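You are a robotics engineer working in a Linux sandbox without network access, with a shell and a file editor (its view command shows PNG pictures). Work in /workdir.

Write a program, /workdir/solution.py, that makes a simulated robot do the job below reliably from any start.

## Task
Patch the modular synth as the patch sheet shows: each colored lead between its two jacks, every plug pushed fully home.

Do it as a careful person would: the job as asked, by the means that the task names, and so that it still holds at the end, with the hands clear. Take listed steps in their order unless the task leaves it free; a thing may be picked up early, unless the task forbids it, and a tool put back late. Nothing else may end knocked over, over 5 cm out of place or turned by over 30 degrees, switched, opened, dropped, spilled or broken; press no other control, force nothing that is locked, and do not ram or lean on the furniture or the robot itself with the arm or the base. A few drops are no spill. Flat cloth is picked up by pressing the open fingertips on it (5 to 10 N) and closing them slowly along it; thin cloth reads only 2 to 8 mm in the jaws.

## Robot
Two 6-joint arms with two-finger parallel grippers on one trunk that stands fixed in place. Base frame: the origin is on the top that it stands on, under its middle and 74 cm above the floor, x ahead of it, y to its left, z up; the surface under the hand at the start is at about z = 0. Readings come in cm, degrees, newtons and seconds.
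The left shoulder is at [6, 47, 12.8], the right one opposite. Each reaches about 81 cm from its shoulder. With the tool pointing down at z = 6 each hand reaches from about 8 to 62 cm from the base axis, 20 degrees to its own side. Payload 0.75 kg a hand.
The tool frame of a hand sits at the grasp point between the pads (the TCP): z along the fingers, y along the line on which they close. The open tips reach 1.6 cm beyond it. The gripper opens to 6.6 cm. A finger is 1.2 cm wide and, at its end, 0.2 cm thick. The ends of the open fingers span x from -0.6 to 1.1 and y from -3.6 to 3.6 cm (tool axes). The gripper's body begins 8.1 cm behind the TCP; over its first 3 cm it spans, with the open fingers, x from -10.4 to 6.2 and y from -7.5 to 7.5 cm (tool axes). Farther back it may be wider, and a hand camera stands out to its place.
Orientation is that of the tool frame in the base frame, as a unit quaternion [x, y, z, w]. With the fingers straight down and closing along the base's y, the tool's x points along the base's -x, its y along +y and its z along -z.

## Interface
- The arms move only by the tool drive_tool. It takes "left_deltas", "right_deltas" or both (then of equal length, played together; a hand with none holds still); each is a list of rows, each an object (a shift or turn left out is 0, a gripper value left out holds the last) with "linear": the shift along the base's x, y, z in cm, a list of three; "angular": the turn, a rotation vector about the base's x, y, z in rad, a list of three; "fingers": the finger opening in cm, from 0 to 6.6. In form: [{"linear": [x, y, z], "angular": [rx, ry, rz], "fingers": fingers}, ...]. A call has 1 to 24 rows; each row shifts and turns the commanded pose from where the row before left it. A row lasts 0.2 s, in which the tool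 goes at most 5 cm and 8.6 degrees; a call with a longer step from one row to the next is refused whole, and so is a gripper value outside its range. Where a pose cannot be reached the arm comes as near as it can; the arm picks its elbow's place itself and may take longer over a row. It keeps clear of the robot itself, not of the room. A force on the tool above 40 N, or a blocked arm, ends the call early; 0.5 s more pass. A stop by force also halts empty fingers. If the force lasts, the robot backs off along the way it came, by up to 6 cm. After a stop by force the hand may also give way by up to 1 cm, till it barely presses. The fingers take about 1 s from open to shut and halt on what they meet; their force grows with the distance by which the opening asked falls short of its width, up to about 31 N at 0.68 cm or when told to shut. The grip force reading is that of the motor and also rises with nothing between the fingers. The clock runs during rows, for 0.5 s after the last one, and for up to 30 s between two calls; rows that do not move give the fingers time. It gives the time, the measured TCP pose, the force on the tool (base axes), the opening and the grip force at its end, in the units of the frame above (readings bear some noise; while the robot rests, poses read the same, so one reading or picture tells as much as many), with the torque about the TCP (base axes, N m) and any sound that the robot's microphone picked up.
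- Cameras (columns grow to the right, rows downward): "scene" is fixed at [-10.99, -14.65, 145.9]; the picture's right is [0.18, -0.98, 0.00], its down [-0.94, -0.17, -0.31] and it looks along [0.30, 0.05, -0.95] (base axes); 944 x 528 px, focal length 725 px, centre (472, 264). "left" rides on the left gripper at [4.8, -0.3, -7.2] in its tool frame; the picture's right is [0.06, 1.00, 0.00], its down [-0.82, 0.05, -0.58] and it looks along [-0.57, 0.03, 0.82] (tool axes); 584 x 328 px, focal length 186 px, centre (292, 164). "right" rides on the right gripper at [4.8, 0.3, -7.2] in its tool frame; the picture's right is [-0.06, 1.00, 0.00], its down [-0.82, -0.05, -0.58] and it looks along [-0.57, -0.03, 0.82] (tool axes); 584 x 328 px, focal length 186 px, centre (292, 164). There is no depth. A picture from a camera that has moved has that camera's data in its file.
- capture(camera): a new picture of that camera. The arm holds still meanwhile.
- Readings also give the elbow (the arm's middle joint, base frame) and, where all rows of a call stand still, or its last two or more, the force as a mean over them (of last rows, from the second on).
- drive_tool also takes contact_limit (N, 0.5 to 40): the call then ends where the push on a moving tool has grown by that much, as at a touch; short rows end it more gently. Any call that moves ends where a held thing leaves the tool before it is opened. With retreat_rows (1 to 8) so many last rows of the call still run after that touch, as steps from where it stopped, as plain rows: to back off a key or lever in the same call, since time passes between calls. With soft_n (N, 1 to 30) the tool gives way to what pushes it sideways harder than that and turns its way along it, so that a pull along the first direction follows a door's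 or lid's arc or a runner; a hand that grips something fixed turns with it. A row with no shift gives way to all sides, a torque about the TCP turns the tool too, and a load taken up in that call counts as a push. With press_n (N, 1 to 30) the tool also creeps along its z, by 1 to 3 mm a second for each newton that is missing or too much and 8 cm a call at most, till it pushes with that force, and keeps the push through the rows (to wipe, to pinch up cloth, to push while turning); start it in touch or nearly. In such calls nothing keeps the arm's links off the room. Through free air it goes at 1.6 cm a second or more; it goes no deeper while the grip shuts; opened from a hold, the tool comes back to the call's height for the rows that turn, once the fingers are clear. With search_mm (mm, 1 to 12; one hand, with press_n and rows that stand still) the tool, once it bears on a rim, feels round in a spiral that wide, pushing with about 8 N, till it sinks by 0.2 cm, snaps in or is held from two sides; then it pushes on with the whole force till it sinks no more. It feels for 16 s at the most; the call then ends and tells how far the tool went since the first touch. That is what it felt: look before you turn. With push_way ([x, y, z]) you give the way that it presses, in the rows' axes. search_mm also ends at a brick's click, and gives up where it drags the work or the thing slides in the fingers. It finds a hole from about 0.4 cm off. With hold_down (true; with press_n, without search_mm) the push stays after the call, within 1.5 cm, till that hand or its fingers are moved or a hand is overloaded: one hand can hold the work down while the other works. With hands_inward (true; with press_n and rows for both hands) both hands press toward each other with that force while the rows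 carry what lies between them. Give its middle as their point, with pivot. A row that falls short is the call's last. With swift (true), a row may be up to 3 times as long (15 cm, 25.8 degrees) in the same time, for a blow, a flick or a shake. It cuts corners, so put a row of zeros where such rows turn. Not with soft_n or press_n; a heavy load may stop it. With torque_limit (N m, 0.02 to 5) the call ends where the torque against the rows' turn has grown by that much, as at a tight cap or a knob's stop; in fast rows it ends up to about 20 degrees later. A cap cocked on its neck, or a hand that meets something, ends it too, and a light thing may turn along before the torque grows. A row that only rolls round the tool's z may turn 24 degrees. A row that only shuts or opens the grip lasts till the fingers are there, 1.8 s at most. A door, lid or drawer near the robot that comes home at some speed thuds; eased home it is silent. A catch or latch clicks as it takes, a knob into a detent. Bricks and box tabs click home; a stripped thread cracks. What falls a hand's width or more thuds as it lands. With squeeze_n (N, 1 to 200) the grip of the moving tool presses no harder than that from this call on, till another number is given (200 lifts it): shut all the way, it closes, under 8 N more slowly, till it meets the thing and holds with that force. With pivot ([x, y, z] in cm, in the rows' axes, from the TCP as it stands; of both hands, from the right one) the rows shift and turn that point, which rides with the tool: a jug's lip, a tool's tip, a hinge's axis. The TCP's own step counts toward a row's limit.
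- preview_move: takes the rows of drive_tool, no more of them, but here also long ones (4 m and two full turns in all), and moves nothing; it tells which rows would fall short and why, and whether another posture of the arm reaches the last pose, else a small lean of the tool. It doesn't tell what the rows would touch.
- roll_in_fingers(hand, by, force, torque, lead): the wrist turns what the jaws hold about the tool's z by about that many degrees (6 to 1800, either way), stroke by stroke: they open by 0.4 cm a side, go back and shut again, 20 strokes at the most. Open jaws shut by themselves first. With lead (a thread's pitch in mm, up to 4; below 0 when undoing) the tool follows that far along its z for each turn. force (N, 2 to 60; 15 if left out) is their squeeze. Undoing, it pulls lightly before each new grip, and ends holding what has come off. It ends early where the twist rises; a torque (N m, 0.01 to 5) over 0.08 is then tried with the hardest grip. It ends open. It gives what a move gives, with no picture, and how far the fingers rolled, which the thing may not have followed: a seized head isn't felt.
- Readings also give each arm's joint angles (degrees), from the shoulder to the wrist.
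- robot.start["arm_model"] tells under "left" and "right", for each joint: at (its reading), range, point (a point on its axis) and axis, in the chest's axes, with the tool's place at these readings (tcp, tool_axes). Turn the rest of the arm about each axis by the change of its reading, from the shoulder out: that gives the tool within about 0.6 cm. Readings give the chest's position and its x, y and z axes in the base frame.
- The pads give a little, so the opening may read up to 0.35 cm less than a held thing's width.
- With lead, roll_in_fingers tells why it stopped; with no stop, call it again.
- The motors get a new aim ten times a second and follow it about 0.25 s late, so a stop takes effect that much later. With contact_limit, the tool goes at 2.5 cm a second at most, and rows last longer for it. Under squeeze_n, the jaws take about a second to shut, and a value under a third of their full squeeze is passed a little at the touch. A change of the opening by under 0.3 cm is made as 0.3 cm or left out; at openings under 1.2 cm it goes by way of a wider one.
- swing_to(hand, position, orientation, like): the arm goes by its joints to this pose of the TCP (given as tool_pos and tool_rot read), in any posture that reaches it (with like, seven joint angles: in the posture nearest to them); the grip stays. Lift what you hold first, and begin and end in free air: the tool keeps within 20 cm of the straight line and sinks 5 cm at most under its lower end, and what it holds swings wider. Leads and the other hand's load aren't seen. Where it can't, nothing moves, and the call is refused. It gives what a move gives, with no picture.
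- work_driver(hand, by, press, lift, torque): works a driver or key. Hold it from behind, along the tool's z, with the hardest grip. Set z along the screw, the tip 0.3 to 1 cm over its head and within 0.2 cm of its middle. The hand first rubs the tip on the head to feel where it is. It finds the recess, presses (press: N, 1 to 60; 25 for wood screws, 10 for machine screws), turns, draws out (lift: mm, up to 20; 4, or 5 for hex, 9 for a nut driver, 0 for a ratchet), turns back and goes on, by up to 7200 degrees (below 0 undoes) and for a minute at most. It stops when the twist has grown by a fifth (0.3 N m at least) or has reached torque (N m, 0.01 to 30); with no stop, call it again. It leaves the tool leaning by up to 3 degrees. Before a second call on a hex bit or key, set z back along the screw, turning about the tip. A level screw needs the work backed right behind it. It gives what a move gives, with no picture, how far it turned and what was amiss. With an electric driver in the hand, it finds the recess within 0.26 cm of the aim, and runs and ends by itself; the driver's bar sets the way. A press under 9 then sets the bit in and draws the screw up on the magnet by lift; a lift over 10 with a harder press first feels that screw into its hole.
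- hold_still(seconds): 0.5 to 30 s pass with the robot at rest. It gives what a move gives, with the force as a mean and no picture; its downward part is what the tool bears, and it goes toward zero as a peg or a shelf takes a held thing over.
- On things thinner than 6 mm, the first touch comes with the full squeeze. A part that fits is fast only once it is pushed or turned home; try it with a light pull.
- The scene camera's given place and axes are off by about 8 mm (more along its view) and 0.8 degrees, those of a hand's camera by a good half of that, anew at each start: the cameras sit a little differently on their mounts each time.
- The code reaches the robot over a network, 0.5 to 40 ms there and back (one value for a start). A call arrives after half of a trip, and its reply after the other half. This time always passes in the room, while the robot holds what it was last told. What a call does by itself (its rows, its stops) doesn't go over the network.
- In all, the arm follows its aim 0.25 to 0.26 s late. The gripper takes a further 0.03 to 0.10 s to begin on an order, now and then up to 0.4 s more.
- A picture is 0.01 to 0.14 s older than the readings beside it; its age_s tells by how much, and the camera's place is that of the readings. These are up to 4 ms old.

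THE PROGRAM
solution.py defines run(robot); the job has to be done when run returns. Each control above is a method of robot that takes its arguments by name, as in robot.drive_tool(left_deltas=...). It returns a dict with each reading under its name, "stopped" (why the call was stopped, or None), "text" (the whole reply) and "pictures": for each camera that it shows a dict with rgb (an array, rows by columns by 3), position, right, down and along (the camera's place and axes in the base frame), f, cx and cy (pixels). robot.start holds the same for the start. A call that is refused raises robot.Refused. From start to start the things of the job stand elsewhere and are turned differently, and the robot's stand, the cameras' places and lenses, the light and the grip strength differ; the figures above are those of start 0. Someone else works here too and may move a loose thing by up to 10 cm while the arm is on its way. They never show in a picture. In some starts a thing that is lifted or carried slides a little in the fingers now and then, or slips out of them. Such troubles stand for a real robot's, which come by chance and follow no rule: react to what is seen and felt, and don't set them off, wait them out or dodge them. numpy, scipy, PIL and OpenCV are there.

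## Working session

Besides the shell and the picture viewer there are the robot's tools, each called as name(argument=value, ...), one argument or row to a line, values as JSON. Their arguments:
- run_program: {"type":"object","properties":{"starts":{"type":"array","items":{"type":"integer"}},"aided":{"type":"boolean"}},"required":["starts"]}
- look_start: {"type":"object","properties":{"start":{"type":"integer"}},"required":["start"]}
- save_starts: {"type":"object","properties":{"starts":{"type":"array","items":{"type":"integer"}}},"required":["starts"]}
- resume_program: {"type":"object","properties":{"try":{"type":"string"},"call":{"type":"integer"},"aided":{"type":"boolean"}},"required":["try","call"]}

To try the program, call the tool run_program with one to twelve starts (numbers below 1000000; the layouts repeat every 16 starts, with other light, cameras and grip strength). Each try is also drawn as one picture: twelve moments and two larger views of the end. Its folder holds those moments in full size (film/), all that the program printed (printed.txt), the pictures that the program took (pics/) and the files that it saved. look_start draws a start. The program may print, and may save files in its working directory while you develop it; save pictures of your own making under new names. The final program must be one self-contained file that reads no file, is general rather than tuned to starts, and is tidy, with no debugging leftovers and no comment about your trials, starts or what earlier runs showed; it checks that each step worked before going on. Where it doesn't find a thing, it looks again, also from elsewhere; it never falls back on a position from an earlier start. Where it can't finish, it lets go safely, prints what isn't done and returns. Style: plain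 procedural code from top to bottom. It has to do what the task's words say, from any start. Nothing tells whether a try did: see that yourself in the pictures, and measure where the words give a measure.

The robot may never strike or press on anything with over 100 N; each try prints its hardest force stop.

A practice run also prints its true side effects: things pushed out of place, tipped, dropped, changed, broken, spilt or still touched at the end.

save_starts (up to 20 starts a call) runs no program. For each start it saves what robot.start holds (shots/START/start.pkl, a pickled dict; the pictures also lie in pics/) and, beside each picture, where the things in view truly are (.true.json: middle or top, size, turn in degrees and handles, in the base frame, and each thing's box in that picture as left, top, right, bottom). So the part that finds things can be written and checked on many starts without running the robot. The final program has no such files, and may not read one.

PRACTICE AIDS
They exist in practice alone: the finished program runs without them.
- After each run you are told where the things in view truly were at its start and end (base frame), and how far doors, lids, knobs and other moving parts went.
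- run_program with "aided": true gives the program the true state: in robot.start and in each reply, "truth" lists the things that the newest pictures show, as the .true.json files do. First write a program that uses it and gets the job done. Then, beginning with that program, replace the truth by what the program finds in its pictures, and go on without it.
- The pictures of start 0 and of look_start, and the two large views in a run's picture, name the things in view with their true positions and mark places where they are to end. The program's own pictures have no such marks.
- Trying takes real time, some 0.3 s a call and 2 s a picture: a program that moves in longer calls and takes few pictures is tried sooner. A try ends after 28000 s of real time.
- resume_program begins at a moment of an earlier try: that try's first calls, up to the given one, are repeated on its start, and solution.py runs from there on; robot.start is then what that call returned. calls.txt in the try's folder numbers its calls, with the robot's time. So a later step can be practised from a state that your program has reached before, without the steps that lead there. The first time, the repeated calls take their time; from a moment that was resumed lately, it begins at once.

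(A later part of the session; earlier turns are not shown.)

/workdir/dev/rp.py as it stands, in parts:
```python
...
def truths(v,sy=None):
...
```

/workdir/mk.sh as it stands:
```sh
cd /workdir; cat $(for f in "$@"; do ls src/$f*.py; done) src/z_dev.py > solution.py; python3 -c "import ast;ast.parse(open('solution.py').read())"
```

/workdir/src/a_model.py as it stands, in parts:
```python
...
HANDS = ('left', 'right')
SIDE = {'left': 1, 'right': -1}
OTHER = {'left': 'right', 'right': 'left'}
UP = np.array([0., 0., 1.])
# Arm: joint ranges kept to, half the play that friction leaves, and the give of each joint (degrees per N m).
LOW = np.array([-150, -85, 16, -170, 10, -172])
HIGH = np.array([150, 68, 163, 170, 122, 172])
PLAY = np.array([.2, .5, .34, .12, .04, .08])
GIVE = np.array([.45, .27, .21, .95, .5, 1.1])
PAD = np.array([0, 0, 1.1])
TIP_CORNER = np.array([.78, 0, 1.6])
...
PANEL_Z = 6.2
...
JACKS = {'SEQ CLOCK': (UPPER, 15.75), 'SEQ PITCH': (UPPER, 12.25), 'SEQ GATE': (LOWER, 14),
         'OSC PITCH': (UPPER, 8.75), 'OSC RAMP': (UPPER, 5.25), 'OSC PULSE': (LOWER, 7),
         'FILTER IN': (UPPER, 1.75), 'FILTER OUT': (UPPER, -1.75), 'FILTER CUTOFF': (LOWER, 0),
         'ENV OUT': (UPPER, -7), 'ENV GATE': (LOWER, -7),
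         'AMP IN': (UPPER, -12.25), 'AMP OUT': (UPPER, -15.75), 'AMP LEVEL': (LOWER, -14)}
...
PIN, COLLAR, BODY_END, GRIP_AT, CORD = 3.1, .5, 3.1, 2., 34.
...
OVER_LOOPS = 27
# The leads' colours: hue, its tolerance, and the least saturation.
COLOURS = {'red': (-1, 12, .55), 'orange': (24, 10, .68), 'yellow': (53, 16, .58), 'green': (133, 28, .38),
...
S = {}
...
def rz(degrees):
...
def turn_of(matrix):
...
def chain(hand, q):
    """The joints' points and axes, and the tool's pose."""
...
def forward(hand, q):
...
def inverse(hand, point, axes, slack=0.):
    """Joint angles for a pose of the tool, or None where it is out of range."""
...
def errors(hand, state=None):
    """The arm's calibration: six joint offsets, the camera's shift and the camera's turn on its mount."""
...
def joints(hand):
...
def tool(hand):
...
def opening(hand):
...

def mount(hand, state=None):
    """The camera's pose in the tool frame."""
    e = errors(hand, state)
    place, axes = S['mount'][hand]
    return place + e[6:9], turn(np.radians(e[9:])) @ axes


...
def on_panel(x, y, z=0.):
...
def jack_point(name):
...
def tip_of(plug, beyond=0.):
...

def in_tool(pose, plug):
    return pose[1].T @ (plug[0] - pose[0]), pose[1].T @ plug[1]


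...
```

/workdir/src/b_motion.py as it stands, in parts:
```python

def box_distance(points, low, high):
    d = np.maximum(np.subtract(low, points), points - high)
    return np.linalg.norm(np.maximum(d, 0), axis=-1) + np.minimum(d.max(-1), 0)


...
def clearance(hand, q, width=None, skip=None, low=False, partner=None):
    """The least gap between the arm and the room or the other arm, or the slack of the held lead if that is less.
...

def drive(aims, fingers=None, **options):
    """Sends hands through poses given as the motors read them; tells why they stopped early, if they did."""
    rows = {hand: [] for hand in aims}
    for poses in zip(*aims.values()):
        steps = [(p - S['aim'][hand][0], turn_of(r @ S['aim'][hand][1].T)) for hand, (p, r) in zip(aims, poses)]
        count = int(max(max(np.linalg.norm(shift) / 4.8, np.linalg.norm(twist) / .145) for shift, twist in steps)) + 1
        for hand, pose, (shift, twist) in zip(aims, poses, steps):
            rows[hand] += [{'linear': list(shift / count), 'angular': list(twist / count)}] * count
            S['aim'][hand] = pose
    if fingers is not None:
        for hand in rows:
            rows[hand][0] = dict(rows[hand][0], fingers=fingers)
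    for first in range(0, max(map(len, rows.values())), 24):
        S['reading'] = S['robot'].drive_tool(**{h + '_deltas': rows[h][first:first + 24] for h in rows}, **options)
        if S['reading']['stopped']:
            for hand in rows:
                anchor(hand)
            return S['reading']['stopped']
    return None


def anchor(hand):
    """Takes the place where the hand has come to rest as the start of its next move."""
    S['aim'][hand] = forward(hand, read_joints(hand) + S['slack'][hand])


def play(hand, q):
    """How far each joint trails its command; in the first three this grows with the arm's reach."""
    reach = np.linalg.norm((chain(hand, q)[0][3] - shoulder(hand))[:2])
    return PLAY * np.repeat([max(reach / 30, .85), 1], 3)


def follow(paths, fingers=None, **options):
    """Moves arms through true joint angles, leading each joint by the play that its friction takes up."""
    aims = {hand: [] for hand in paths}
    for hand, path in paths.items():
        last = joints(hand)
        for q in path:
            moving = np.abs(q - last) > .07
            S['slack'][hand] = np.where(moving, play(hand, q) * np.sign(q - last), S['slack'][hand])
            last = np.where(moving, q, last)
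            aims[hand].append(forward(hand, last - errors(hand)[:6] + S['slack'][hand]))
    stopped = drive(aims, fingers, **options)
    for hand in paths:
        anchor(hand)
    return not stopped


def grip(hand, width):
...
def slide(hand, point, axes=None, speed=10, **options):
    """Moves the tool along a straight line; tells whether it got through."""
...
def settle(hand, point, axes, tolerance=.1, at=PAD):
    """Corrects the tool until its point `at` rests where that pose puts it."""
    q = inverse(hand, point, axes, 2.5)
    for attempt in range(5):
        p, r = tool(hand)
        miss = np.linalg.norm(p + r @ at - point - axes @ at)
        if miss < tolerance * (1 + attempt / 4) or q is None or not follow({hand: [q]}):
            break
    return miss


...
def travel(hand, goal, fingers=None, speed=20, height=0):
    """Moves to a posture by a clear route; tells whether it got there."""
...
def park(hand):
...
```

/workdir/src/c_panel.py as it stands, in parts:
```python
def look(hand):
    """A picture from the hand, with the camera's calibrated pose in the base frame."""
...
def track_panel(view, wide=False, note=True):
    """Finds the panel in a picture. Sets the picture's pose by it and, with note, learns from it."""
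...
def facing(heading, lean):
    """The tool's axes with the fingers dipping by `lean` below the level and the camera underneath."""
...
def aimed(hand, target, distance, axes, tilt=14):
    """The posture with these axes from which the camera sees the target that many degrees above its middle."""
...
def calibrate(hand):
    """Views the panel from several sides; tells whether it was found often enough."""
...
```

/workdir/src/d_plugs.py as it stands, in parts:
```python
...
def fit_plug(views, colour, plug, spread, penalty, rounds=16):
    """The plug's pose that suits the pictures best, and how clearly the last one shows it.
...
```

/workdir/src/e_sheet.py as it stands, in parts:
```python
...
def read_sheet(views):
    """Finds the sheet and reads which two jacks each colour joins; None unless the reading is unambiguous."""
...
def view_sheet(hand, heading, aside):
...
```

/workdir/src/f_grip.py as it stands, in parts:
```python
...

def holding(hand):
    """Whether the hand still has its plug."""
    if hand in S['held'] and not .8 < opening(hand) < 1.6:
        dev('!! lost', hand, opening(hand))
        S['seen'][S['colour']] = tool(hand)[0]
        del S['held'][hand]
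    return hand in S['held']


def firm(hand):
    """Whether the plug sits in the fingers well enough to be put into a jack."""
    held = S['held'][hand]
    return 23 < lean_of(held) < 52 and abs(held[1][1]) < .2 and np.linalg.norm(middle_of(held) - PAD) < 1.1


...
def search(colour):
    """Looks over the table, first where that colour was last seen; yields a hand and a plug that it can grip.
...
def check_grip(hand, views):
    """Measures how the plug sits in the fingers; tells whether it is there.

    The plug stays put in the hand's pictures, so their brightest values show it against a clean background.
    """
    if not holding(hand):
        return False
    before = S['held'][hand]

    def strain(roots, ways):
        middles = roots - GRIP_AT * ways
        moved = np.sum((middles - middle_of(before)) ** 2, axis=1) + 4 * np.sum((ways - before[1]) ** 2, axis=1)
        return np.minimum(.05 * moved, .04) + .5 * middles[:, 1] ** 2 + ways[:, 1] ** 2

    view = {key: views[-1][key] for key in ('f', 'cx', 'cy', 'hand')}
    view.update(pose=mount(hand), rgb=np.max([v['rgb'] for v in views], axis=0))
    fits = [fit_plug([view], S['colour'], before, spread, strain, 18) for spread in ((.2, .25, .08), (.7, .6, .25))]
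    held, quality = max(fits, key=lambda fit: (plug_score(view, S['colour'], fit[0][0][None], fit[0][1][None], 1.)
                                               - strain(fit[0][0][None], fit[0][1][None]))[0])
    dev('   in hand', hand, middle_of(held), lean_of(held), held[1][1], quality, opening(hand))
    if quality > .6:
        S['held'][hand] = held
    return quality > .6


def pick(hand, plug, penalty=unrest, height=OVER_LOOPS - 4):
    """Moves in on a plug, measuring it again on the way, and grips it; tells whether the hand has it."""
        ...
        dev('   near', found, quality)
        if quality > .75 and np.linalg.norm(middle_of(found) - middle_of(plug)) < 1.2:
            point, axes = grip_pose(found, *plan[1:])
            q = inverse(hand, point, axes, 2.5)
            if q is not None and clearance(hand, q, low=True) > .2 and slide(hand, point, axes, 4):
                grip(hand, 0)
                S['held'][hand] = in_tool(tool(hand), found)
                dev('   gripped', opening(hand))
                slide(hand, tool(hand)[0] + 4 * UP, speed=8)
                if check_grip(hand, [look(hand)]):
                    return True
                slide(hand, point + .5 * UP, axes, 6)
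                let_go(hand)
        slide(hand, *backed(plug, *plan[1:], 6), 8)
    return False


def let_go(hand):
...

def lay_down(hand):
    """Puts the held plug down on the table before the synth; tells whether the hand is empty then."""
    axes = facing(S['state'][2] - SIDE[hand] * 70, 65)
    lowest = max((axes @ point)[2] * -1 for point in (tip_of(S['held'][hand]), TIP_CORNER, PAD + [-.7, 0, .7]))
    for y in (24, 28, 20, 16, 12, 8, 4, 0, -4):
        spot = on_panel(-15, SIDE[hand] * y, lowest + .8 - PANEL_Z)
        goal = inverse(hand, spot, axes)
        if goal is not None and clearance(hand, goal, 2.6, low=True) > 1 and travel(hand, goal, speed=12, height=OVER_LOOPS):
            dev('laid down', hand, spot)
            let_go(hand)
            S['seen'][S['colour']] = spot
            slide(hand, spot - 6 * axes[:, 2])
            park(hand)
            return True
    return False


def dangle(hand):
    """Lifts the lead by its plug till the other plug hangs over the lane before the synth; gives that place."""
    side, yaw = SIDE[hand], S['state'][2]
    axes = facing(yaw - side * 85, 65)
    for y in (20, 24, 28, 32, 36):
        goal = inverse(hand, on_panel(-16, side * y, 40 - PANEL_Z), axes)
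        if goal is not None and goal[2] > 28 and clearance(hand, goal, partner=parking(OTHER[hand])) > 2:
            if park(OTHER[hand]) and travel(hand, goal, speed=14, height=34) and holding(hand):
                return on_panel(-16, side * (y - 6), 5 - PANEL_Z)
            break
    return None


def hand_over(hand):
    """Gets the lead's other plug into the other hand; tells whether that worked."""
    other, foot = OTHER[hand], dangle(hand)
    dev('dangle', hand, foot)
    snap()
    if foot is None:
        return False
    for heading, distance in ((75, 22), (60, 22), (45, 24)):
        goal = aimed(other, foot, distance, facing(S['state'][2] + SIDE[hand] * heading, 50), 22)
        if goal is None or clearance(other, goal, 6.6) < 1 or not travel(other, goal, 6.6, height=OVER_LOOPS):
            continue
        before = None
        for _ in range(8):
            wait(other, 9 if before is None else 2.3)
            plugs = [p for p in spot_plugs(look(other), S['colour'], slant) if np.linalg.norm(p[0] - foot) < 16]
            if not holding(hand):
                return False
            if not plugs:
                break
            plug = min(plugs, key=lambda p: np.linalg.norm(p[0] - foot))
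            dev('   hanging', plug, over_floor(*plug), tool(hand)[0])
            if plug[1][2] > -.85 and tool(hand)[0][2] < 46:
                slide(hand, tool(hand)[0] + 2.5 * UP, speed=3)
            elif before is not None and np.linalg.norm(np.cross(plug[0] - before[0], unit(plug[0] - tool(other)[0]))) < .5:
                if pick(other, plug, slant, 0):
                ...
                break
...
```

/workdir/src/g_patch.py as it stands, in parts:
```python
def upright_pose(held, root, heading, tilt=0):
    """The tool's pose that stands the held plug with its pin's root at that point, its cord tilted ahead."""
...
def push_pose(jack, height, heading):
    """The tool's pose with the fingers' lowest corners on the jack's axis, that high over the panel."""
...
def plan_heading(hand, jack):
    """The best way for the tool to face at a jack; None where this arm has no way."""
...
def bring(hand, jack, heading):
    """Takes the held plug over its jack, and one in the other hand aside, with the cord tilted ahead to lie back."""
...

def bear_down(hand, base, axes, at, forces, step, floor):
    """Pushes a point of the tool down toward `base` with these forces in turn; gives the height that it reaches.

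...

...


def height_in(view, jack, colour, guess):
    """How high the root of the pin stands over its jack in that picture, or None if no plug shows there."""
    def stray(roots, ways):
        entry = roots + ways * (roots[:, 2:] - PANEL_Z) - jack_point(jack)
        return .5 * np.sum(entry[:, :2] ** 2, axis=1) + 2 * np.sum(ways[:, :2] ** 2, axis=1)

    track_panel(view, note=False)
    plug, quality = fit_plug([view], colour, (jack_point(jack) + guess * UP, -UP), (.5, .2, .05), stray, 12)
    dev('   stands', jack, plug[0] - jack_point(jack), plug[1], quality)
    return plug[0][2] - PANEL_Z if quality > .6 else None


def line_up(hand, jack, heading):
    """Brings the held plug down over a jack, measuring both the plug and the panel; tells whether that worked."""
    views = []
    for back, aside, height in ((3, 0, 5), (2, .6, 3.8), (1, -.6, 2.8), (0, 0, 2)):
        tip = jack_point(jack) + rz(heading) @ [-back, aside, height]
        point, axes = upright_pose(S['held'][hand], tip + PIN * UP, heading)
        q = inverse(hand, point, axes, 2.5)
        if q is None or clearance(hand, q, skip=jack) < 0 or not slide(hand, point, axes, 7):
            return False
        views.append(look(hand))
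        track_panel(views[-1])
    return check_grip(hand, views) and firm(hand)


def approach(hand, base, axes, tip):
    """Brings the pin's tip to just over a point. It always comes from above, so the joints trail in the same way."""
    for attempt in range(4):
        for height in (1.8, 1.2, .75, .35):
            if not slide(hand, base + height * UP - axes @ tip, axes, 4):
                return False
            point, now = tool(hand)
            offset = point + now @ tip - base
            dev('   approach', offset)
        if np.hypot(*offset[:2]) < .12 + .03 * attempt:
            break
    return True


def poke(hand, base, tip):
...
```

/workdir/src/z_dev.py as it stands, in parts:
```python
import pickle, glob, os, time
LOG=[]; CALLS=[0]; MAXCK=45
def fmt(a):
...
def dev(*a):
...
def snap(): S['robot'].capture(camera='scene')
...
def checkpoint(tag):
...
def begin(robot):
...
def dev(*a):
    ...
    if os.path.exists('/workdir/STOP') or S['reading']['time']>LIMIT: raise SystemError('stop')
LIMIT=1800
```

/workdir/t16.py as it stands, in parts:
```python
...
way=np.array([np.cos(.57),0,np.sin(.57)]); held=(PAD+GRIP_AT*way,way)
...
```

View /workdir/v/s.png

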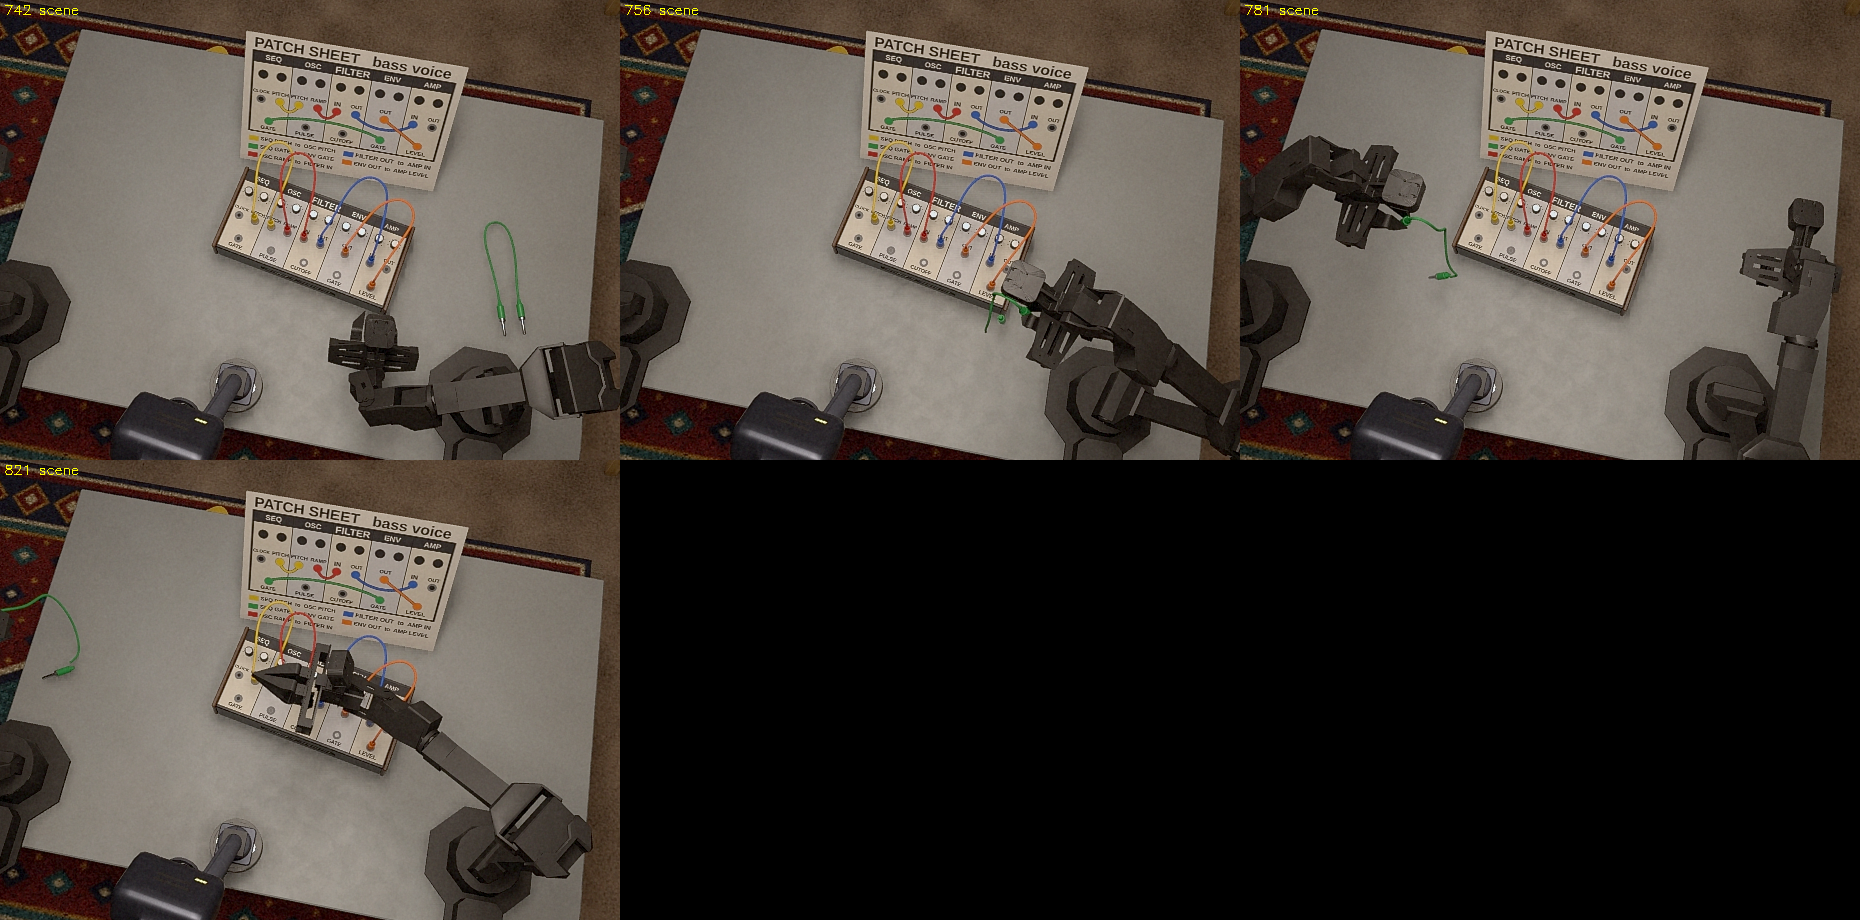

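```bash
cd /workdir; cp -r src old/src_025; python3 - <<'E'
def sub(f,a,b,n=1):
    s=open(f).read(); assert s.count(a)>=1,(f,a); open(f,'w').write(s.replace(a,b) if n==0 else s.replace(a,b,n))
def between(f,a,b,new):
    s=open(f).read(); i=s.index(a); j=s.index(b,i) if b else len(s); open(f,'w').write(s[:i]+new+s[j:])
sub('src/a_model.py','LOW = np.array([-150, -85, 16, -170, 10, -172])','LOW = np.array([-150, -85, 16, -135, 10, -172])')
sub('src/a_model.py','HIGH = np.array([150, 68, 163, 170, 122, 172])','HIGH = np.array([150, 68, 163, 135, 122, 172])')
sub('src/a_model.py','''# The leads' colours''','''# No new step is begun after this many seconds.
PATIENCE = 6000
# The leads' colours''')
sub('src/a_model.py','''def box_distance''' if False else '''def in_tool(''','''def spot_of(hand, at):
    """Where a point of the tool is."""
    point, axes = tool(hand)
    return point + axes @ at


def in_tool(''')
sub('src/a_model.py','''def mount(hand''','''def upthrust(hand):
    return S['reading'][hand + '_wrist_force'][2]


def mount(hand''')
between('src/b_motion.py','def drive(','def anchor(','''def drive(aims, fingers=None, **options):
    """Sends hands through poses given as the motors read them; tells whether they got through.

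    Where a held plug slips out meanwhile, the step under way is interrupted.
    """
    rows = {hand: [] for hand in aims}
    for poses in zip(*aims.values()):
        steps = [(p - S['aim'][hand][0], turn_of(r @ S['aim'][hand][1].T)) for hand, (p, r) in zip(aims, poses)]
        count = int(max(max(np.linalg.norm(shift) / 4.8, np.linalg.norm(twist) / .145) for shift, twist in steps)) + 1
        for hand, pose, (shift, twist) in zip(aims, poses, steps):
            rows[hand] += [{'linear': list(shift / count), 'angular': list(twist / count)}] * count
            S['aim'][hand] = pose
    if fingers is not None:
        for hand in rows:
            rows[hand][0] = dict(rows[hand][0], fingers=fingers)
    for first in range(0, max(map(len, rows.values())), 24):
        S['reading'] = S['robot'].drive_tool(**{h + '_deltas': rows[h][first:first + 24] for h in rows}, **options)
        lost = [hand for hand in S['held'] if not .8 < opening(hand) < 1.6]
        if lost or S['reading']['stopped']:
            for hand in rows:
                anchor(hand)
            for hand in lost:
                dev('!! lost', hand, opening(hand))
                S['seen'][S['colour']] = tool(hand)[0]
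                del S['held'][hand]
            if lost:
                raise InterruptedError
            return False
    return True


''')
sub('src/b_motion.py','stopped = drive(aims, fingers, **options)','through = drive(aims, fingers, **options)')
sub('src/b_motion.py','    return not stopped\n','    return through\n')
sub('src/b_motion.py','''        p, r = tool(hand)
        miss = np.linalg.norm(p + r @ at - point - axes @ at)''','''        miss = np.linalg.norm(spot_of(hand, at) - point - axes @ at)''')
between('src/f_grip.py','def holding(','def firm(','')
sub('src/f_grip.py','''    if not holding(hand):
        return False
    before = S['held'][hand]
''','''    before = S['held'][hand]
''')
sub('src/f_grip.py','''        return np.minimum(.05 * moved, .04) + .5 * middles[:, 1] ** 2 + ways[:, 1] ** 2
''','''        beyond = middles[:, 2] - middles[:, 0] * ways[:, 2] / np.maximum(ways[:, 0], .3) - TIP_CORNER[2]
        return np.minimum(.05 * moved, .04) + .5 * middles[:, 1] ** 2 + ways[:, 1] ** 2 + np.maximum(beyond - .1, 0)
''')
sub('src/f_grip.py','''                slide(hand, tool(hand)[0] + 4 * UP, speed=8)
                if check_grip(hand, [look(hand)]):
                    return True
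''','''                views = []
                for rise in (2.5, 2.5):
                    slide(hand, tool(hand)[0] + rise * UP, speed=8)
                    views.append(look(hand))
                if check_grip(hand, views):
                    return True
''')
sub('src/f_grip.py',"height=34) and holding(hand):","height=34):")
sub('src/f_grip.py','''            if not holding(hand):
                return False
            if not plugs:''','''            if not plugs:''')
between('src/f_grip.py','def lay_down(','def dangle(','''def lay_down(hand):
    """Lets go of the held plug, on the table before the synth unless the other hand holds the lead too high."""
    axes = facing(S['state'][2] - SIDE[hand] * 70, 65)
    lowest = max(-(axes @ point)[2] for point in (tip_of(S['held'][hand]), TIP_CORNER, PAD + [-.7, 0, .7]))
    for y in (24, 28, 20, 16, 12, 8, 4, 0, -4):
        goal = inverse(hand, on_panel(-15, SIDE[hand] * y, lowest + .8 - PANEL_Z), axes)
        if goal is not None and clearance(hand, goal, 2.6, low=True) > 1 and travel(hand, goal, speed=12, height=OVER_LOOPS):
            break
    dev('laid down', hand, tool(hand)[0])
    let_go(hand)
    S['seen'][S['colour']] = tool(hand)[0]
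    slide(hand, tool(hand)[0] - 6 * tool(hand)[1][:, 2])
    park(hand)


''')
between('src/g_patch.py','def bear_down(',None,'''def height_in(view, jack, colour, guess):
    """How high the root of the pin stands over its jack in that picture, or None if no plug shows there.

    The deeper a plug sits, the less it can lean.
    """
    def stray(roots, ways):
        entry = roots + ways * (roots[:, 2:] - PANEL_Z) - jack_point(jack)
        stiffness = np.interp(roots[:, 2] - PANEL_Z, (.6, 1.8), (20, 2))
        return .5 * np.sum(entry[:, :2] ** 2, axis=1) + stiffness * np.sum(ways[:, :2] ** 2, axis=1)

    plug, quality = fit_plug([view], colour, (jack_point(jack) + guess * UP, -UP), (.5, .2, .05), stray, 12)
    dev('   stands', jack, plug[0] - jack_point(jack), plug[1], quality)
    return plug[0][2] - PANEL_Z if quality > .6 else None


def look_at_panel(hand):
    view = look(hand)
    track_panel(view, note=False)
    return view


def line_up(hand, jack, heading):
    """Brings the held plug down over a jack, measuring both the plug and the panel; tells whether that worked."""
    views, found = [], 0
    for back, aside, height in ((3, 0, 5), (2, .6, 3.8), (1, -.6, 2.8), (0, 0, 2)):
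        tip = jack_point(jack) + rz(heading) @ [-back, aside, height]
        point, axes = upright_pose(S['held'][hand], tip + PIN * UP, heading)
        q = inverse(hand, point, axes, 2.5)
        if q is None or clearance(hand, q, skip=jack) < 0 or not slide(hand, point, axes, 7):
            return False
        views.append(look(hand))
        found += track_panel(views[-1]) or (not found and track_panel(views[-1], wide=True))
    return check_grip(hand, views) and firm(hand) and found >= 2


def approach(hand, base, axes, tip):
    """Brings the pin's tip to just over a point. It always comes from above, so the joints trail in the same way."""
    error = np.zeros(3)
    for attempt in range(5):
        for height in (1.8, 1.2, .75, .35):
            if not slide(hand, base - error + height * UP - axes @ tip, axes, 4):
                return False
        view = look_at_panel(hand)
        sight = mount(hand)[1].T @ (tip - mount(hand)[0])
        error = np.clip(view['pose'][0] + view['pose'][1] @ sight - spot_of(hand, tip), -.3, .3)
        offset = spot_of(hand, tip) + error - base
        dev('   approach', offset, error)
        if np.hypot(*offset[:2]) < .1 + .02 * attempt:
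            break
    return True


def poke(hand, base, tip):
    """Lowers the held plug in short steps till it meets resistance; gives how deep its tip gets below base."""
    for _ in range(9):
        depth = (base - spot_of(hand, tip))[2]
        dev('   poke', spot_of(hand, tip) - base, S['reading'][hand + '_wrist_force'])
        if depth > 1.25 or upthrust(hand) > 7 + 2 * max(depth, 0) or not slide(hand, tool(hand)[0] - .3 * UP, speed=2):
            break
    return depth


def insert(hand, jack, heading):
    """Stands the held plug in a jack and lets go of it; tells whether that worked.

    It aims a little short, since a tip that meets the rim is pushed ahead.
    """
    for short in (.12, .12, .3, -.05, .45, -.2):
        if not line_up(hand, jack, heading):
            return False
        base, tip = jack_point(jack) - short * rz(heading)[:, 0], tip_of(S['held'][hand])
        axes = upright_pose(S['held'][hand], base, heading)[1]
        if not approach(hand, base, axes, tip):
            return False
        depth = poke(hand, base, tip)
        if depth > .6:
            height = height_in(look_at_panel(hand), jack, S['colour'], PIN - depth)
            if height is not None and height < PIN - .6:
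                let_go(hand)
                S['standing'][jack] = S['colour']
                return True
        slide(hand, base + 1.5 * UP - axes @ tip, axes, 4)
    return False


def bear_down(hand, base, axes, most):
    """Pushes the fingertips down toward `base` harder and harder, till the plug under them sits on its jack."""
    was_low = False
    for force in range(3, most, 4):
        target = base + ((spot_of(hand, TIP_CORNER) - base)[2] - .45) * UP
        q = inverse(hand, target - axes @ TIP_CORNER, axes, 2.5)
        if q is None:
            break
        points, turns, _ = chain(hand, q)
        torque = np.sum(np.cross(target - points, -UP) * turns, axis=1) / 100
        lead = GIVE * force * torque + play(hand, q) * np.sign(torque)
        through = drive({hand: [forward(hand, q - errors(hand)[:6] + lead)] * 2})
        offset = spot_of(hand, TIP_CORNER) - base
        dev('   bear', force, offset, S['reading'][hand + '_wrist_force'], opening(hand))
        if not through or np.hypot(*offset[:2]) > .8 or offset[2] < BODY_END - .7 or (was_low and upthrust(hand) > 20):
            break
        was_low = offset[2] < BODY_END + .5


def push_home(hand, jack):
    """Closes the fingers round the cord and pushes on the plug's shoulder; tells whether it is seen to be home."""
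    heading = plan_heading(hand, jack)
    if heading is None or not park(OTHER[hand]):
        return False
    colour, ahead = S['standing'][jack], rz(heading)[:, 0]
    point, axes = push_pose(jack, BODY_END + 2.6, heading)
    outside = point - 3.5 * ahead
    if not travel(hand, inverse(hand, outside, axes, 2.5), 2.6, 16, OVER_LOOPS * (np.linalg.norm(tool(hand)[0] - outside) > 10)):
        return False
    for attempt in range(4):
        view = look(hand)
        track_panel(view)
        height = height_in(view, jack, colour, 1.2 if attempt == 0 else .3)
        home = height is not None and height < (.2 if attempt < 2 else .35)
        if height is None or home or attempt == 3:
            break
        point, axes = push_pose(jack, height + BODY_END + .6, heading)
        if not slide(hand, point, axes, 5):
            break
        settle(hand, point, axes, .1, TIP_CORNER)
        grip(hand, .5)
        bear_down(hand, jack_point(jack) + .12 * ahead, axes, 32 + 2 * attempt)
        slide(hand, *push_pose(jack, max(spot_of(hand, TIP_CORNER)[2] - PANEL_Z, BODY_END) + .8, heading), 4)
        let_go(hand)
        slide(hand, outside, axes, 6)
    slide(hand, outside - 4 * ahead + 4 * UP, axes)
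    if height is None:
        del S['standing'][jack]
    dev('home', jack, height)
    snap()
    return home


def plug_in(hand, jack):
    """Takes the held plug to a jack and stands it there; tells whether that worked."""
    heading = plan_heading(hand, jack)
    if heading is None or not bring(hand, jack, heading):
        return False
    snap()
    if not insert(hand, jack, heading):
        return False
    ahead = rz(heading)[:, 0]
    slide(hand, tool(hand)[0] - 3.5 * ahead + 1.5 * UP, speed=5)
    slide(hand, tool(hand)[0] - 4 * ahead + 4 * UP)
    return True


def take_back(hand, jack):
    """Draws a plug out of its jack again, so that its lead can be lifted by it."""
    colour = S['standing'].pop(jack)
    if park(OTHER[hand]) and pick(hand, (jack_point(jack) + 1.2 * UP, -UP), slant):
        return True
    S['standing'][jack] = colour
    return False


def advance(colour, pair):
    """Takes the step that the lead's state calls for; tells whether both its plugs are home after it."""
    jacks, hands = dict(zip(HANDS, pair)), dict(zip(pair, HANDS))
    held, vacant = list(S['held']), [jack for jack in pair if jack not in S['standing']]
    checkpoint('%s %s %s' % (colour, held, vacant))
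    if not vacant:
        return all([push_home(hands[jack], jack) for jack in sorted(pair, key=lambda j: tool(hands[j])[0][2])])
    if len(held) == len(vacant):
        hand = min(held[::-1], key=firm)
        if not any(firm(hand) and plug_in(hand, jacks[hand] if jacks[hand] in vacant else vacant[0]) for _ in range(2)):
            lay_down(hand)
    elif held:
        if not hand_over(held[0]):
            lay_down(held[0])
    elif len(vacant) == 2 or not any(take_back(hands[jack], jack) for jack in pair if jack not in vacant):
        any(pick(hand, plug) for hand, plug in search(colour))
    return False


def patch_lead(colour, pair):
    """Works on a lead till both its plugs are home, or leaves the hands empty; tells whether they are home."""
    S['colour'] = colour
    for _ in range(24):
        try:
            if S['reading']['time'] < PATIENCE and advance(colour, pair):
                return True
        except InterruptedError:
            continue
    empty_hands()
    return False


def empty_hands():
    while S['held']:
        try:
            lay_down(min(S['held'], key=lambda hand: tool(hand)[0][2]))
        except InterruptedError:
            continue
''')
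open('src/h_run.py','w').write('''

def inspect(jack, colour):
    """Looks at a plug from before the synth; tells whether it is seen to be home."""
    hand = 'left' if jack_point(jack)[1] > 0 else 'right'
    park(OTHER[hand])
    for aside in (25, 45, 5):
        goal = aimed(hand, jack_point(jack) + 1.5 * UP, 15, facing(S['state'][2] - SIDE[hand] * aside, 55), 5)
        if goal is None or clearance(hand, goal, 6.6) < 2:
            continue
        if travel(hand, goal, 6.6, height=OVER_LOOPS * (np.abs(goal - joints(hand)).max() > 50)):
            height = height_in(look_at_panel(hand), jack, colour, .3)
            if height is not None and height < .35:
                return True
    return False


def study():
    """Calibrates both arms on the synth and reads the sheet; gives the patch, or None."""
    views = []
    for hand in HANDS:
        park(OTHER[hand])
        if not any(calibrate(hand) for _ in range(3)):
            return None
        views += view_sheet(hand, 30, 0)
    patch = read_sheet(views)
    for hand, heading, aside in (('right', 15, -10), ('left', 15, 10), ('left', 40, -8), ('right', 40, 8)):
        if patch is None and park(OTHER[hand]):
            views += view_sheet(hand, heading, aside)
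            patch = read_sheet(views)
    dev(patch)
    return patch


def precedence(pair):
    """The far row comes first, since plugs in the near row bar the way to it; then wide leads, then from the left."""
    (x0, y0), (x1, y1) = (JACKS[jack] for jack in pair)
    return -x0 - x1, y1 - y0, -y0


def run(robot):
    begin(robot)
    patch = S['patch'] = S.get('patch') or study()
    if patch is None:
        print('Not done: the synth or its patch sheet could not be made out, so no lead is patched.')
    undone = order = sorted(patch or {}, key=lambda colour: precedence(patch[colour]))
    for _ in range(3):
        if undone:
            for colour in undone:
                if colour in S.setdefault('done', []): continue
                if patch_lead(colour, patch[colour]): S['done'].append(colour)
            checkpoint('inspect')
            S['done'] = []
            plugs = sorted(S['standing'].items(), key=lambda item: -JACKS[item[0]][1])
            home = [jack for jack, colour in plugs if inspect(jack, colour)]
            undone = [colour for colour in order if not set(patch[colour]) <= set(home)]
    for hand in HANDS:
        park(hand)
    for colour in undone:
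        print('Not done: the %s lead is not seen to be home in %s and %s.' % (colour, *patch[colour]))
    snap()
''')
s=open('t29.py').read().replace("na//4","na"); open('t29.py','w').write(s)
E
cat > t32.py <<'E'
from dev.rp import *
import re
# height_in vs truth on views logged before 'home'
for run in sys.argv[1:]:
  d=glob.glob(f'runs/{run}*')[0]; pk={}
  for l in open(d+'/dev.txt'):
    m=re.match(r'\[(\d+) (\d+)s\]\s+stands (\w+ \w+) \[(.*?)\]',l)
    if m and float(m.group(4).split()[2])<1: pk[int(m.group(1))]=(m.group(3),float(m.group(4).split()[2]))
  for v in views(run):
    if v['truth']: T=truths(v)
    if v['call'] not in pk: continue
    jack,old=pk[v['call']]; track_panel(v,note=False)
    t=min([x for x in T if x[0]==S['colour']],key=lambda x:np.linalg.norm(x[1]-jack_point(jack)))
    print(v['call'],jack,'old',old,'new %.2f'%height_in(v,jack,S['colour'],.3),'true %.1f'%(t[1][2]-6.3))
E
python3 t32.py 025_start0 025_start5; cat t16.py | head -30
```

```text
148 FILTER OUT old 0.06 new 0.08 true 0.0
168 AMP IN old 0.05 new 0.07 true 0.0
331 SEQ PITCH old 0.04 new 0.07 true 0.0
349 OSC PITCH old 0.05 new 0.06 true 0.0
498 FILTER IN old 0.04 new 0.07 true 0.0
518 OSC RAMP old 0.06 new 0.09 true 0.0
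722 ENV OUT old 0.04 new 0.06 true 0.0
740 AMP LEVEL old 0.17 new 0.10 true 0.0
155 FILTER OUT old 0.07 new 0.08 true 0.0
173 AMP IN old 0.02 new 0.06 true 0.0
332 SEQ PITCH old 0.08 new 0.10 true 0.0
355 OSC PITCH old 0.05 new 0.07 true 0.0
553 FILTER IN old 0.02 new 0.07 true 0.0
569 OSC RAMP old 0.07 new 0.09 true 0.0
706 ENV OUT old 0.04 new 0.07 true 0.0
724 AMP LEVEL old 0.27 new 0.11 true 0.0
854 ENV GATE old 0.28 new 0.22 true 0.2
871 SEQ GATE old 0.15 new 0.11 true 0.0
from dev.rp import *
import json
V=list(views('012_start0',True))
S['held']={}; S['sheet']=None; S['colour']=None
way=np.array([np.cos(.57),0,np.sin(.57)]); held=(PAD+GRIP_AT*way,way)
P={'red': ['OSC RAMP', 'FILTER IN'], 'orange': ['ENV OUT', 'AMP LEVEL'], 'yellow': ['SEQ PITCH', 'OSC PITCH'], 'green': ['SEQ GATE', 'ENV GATE'], 'blue': ['FILTER OUT', 'AMP IN']}
log=[]
plan_heading.__globals__['dev']=lambda *a:log.append(a[-1])
for order in (('blue','yellow','red','orange','green'),('red','blue','yellow','orange','green'),('yellow','red','blue','orange','green')):
  print(order)
  for k in range(0,16):
    T=json.load(open(glob.glob(f'/workdir/shots/{k}/pics/*scene.true.json')[0]))['things']
    y=[t for t in T if 'synth' in t['name']][0]
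    S['state'][:3]=[*y['centre'][:2],y['yaw']+90]; S['standing']={}; log.clear()
    for c in order:
        for h,j in zip(HANDS,P[c]):
            S['held']={h:held}; plan_heading(h,j); S['standing'][j]=c
    print('%2d %5.1f %3.0f'%(k,*S['state'][1:3]),' '.join('%4.0f/%.1f'%(b[1]-S['state'][2],b[2]) if b else '  ----  ' for b in log))
```

```bash
cd /workdir; sed -i 's/height < (.2 if attempt < 2 else .35)/height < (.17 if attempt < 2 else .26)/' src/g_patch.py; sed -i 's/height is not None and height < .35/height is not None and height < .3/' src/h_run.py; sed -i "s/^for order in .*/for order in (('blue','yellow','red','orange','green'),):/" t16.py; python3 t16.py; sh mk.sh a_ b_ c_ d_ e_ f_ g_ h_; sed -i 's/LIMIT=1800/LIMIT=2400/; s/MAXCK=45/MAXCK=70/' src/z_dev.py;  sh mk.sh a_ b_ c_ d_ e_ f_ g_ h_
```

```text
('blue', 'yellow', 'red', 'orange', 'green')
 0  -9.3 -10  -15/2.3   15/2.3  -15/2.3   15/0.9   -5/0.7    5/0.7  -20/1.4   15/2.3  -15/2.3   15/2.3
 1  -9.1   0  -15/2.3   15/2.3  -15/2.3   15/0.9   -5/0.7    5/0.7  -25/1.3   15/2.3  -15/2.3   15/2.3
 2 -10.1   2  -20/2.3   15/2.3  -15/2.3   15/0.9   -5/0.7    5/0.7  -25/1.3   15/2.3  -15/2.3   15/2.3
 3   8.1   4  -15/2.3   15/2.3  -15/2.3   45/1.4   -5/0.7   10/0.5  -15/1.6   15/2.3  -15/2.3   15/2.3
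 4   6.1  -4  -15/2.3   15/2.3  -15/2.3   45/1.4   -5/0.7   10/0.5  -15/1.6   15/2.3  -15/2.3   15/1.3
 5  -6.3 -16  -15/2.3   15/2.3  -15/2.3   15/0.9   -5/0.7    5/0.7  -15/1.6   15/2.3  -15/2.3   15/2.3
 6 -11.6 -11  -15/2.3   15/2.3  -15/2.3   15/0.9   -5/0.7    5/0.7  -20/1.4   15/2.3  -15/2.3   15/2.3
 7   1.5   9  -15/2.3   15/2.3  -15/2.3   15/0.9   -5/0.7    5/0.7  -15/1.6   15/2.3  -15/2.3   15/2.3
 8  -6.4 -15  -15/2.3   15/2.3  -15/2.3   15/0.9   -5/0.7    5/0.7  -15/1.6   15/2.3  -15/2.3   15/2.3
 9  -0.4   1  -15/2.3   15/2.3  -15/2.3   15/0.9   -5/0.7    5/0.7  -15/1.6   15/2.3  -15/2.3   15/2.3
10   0.7 -13  -15/2.3   15/2.3  -15/2.3   25/1.0   -5/0.7    5/0.7  -15/1.6   15/2.3  -15/2.3   20/2.3
11  -5.5   0  -15/2.3   15/2.3  -15/2.3   15/0.9   -5/0.7    5/0.7  -20/1.4   15/2.3  -15/2.3   15/2.3
12   0.7  -4  -15/2.3   15/2.3  -15/2.3   15/0.9   -5/0.7    5/0.7  -15/1.6   15/2.3  -15/2.3   15/2.3
13 -10.4  -1  -15/2.3   15/2.3  -15/2.3   15/0.9   -5/0.7    5/0.7  -25/1.3   15/2.3  -15/2.3   15/2.3
14  -3.2  -4  -15/2.3   15/2.3  -15/2.3   15/0.9   -5/0.7    5/0.7  -15/1.6   15/2.3  -15/2.3   15/2.3
15 -11.5  14  -40/2.3    5/2.3  -15/2.3   15/0.9  -15/0.3    5/0.7  -65/0.1   10/2.3  -30/1.3   15/2.3
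```

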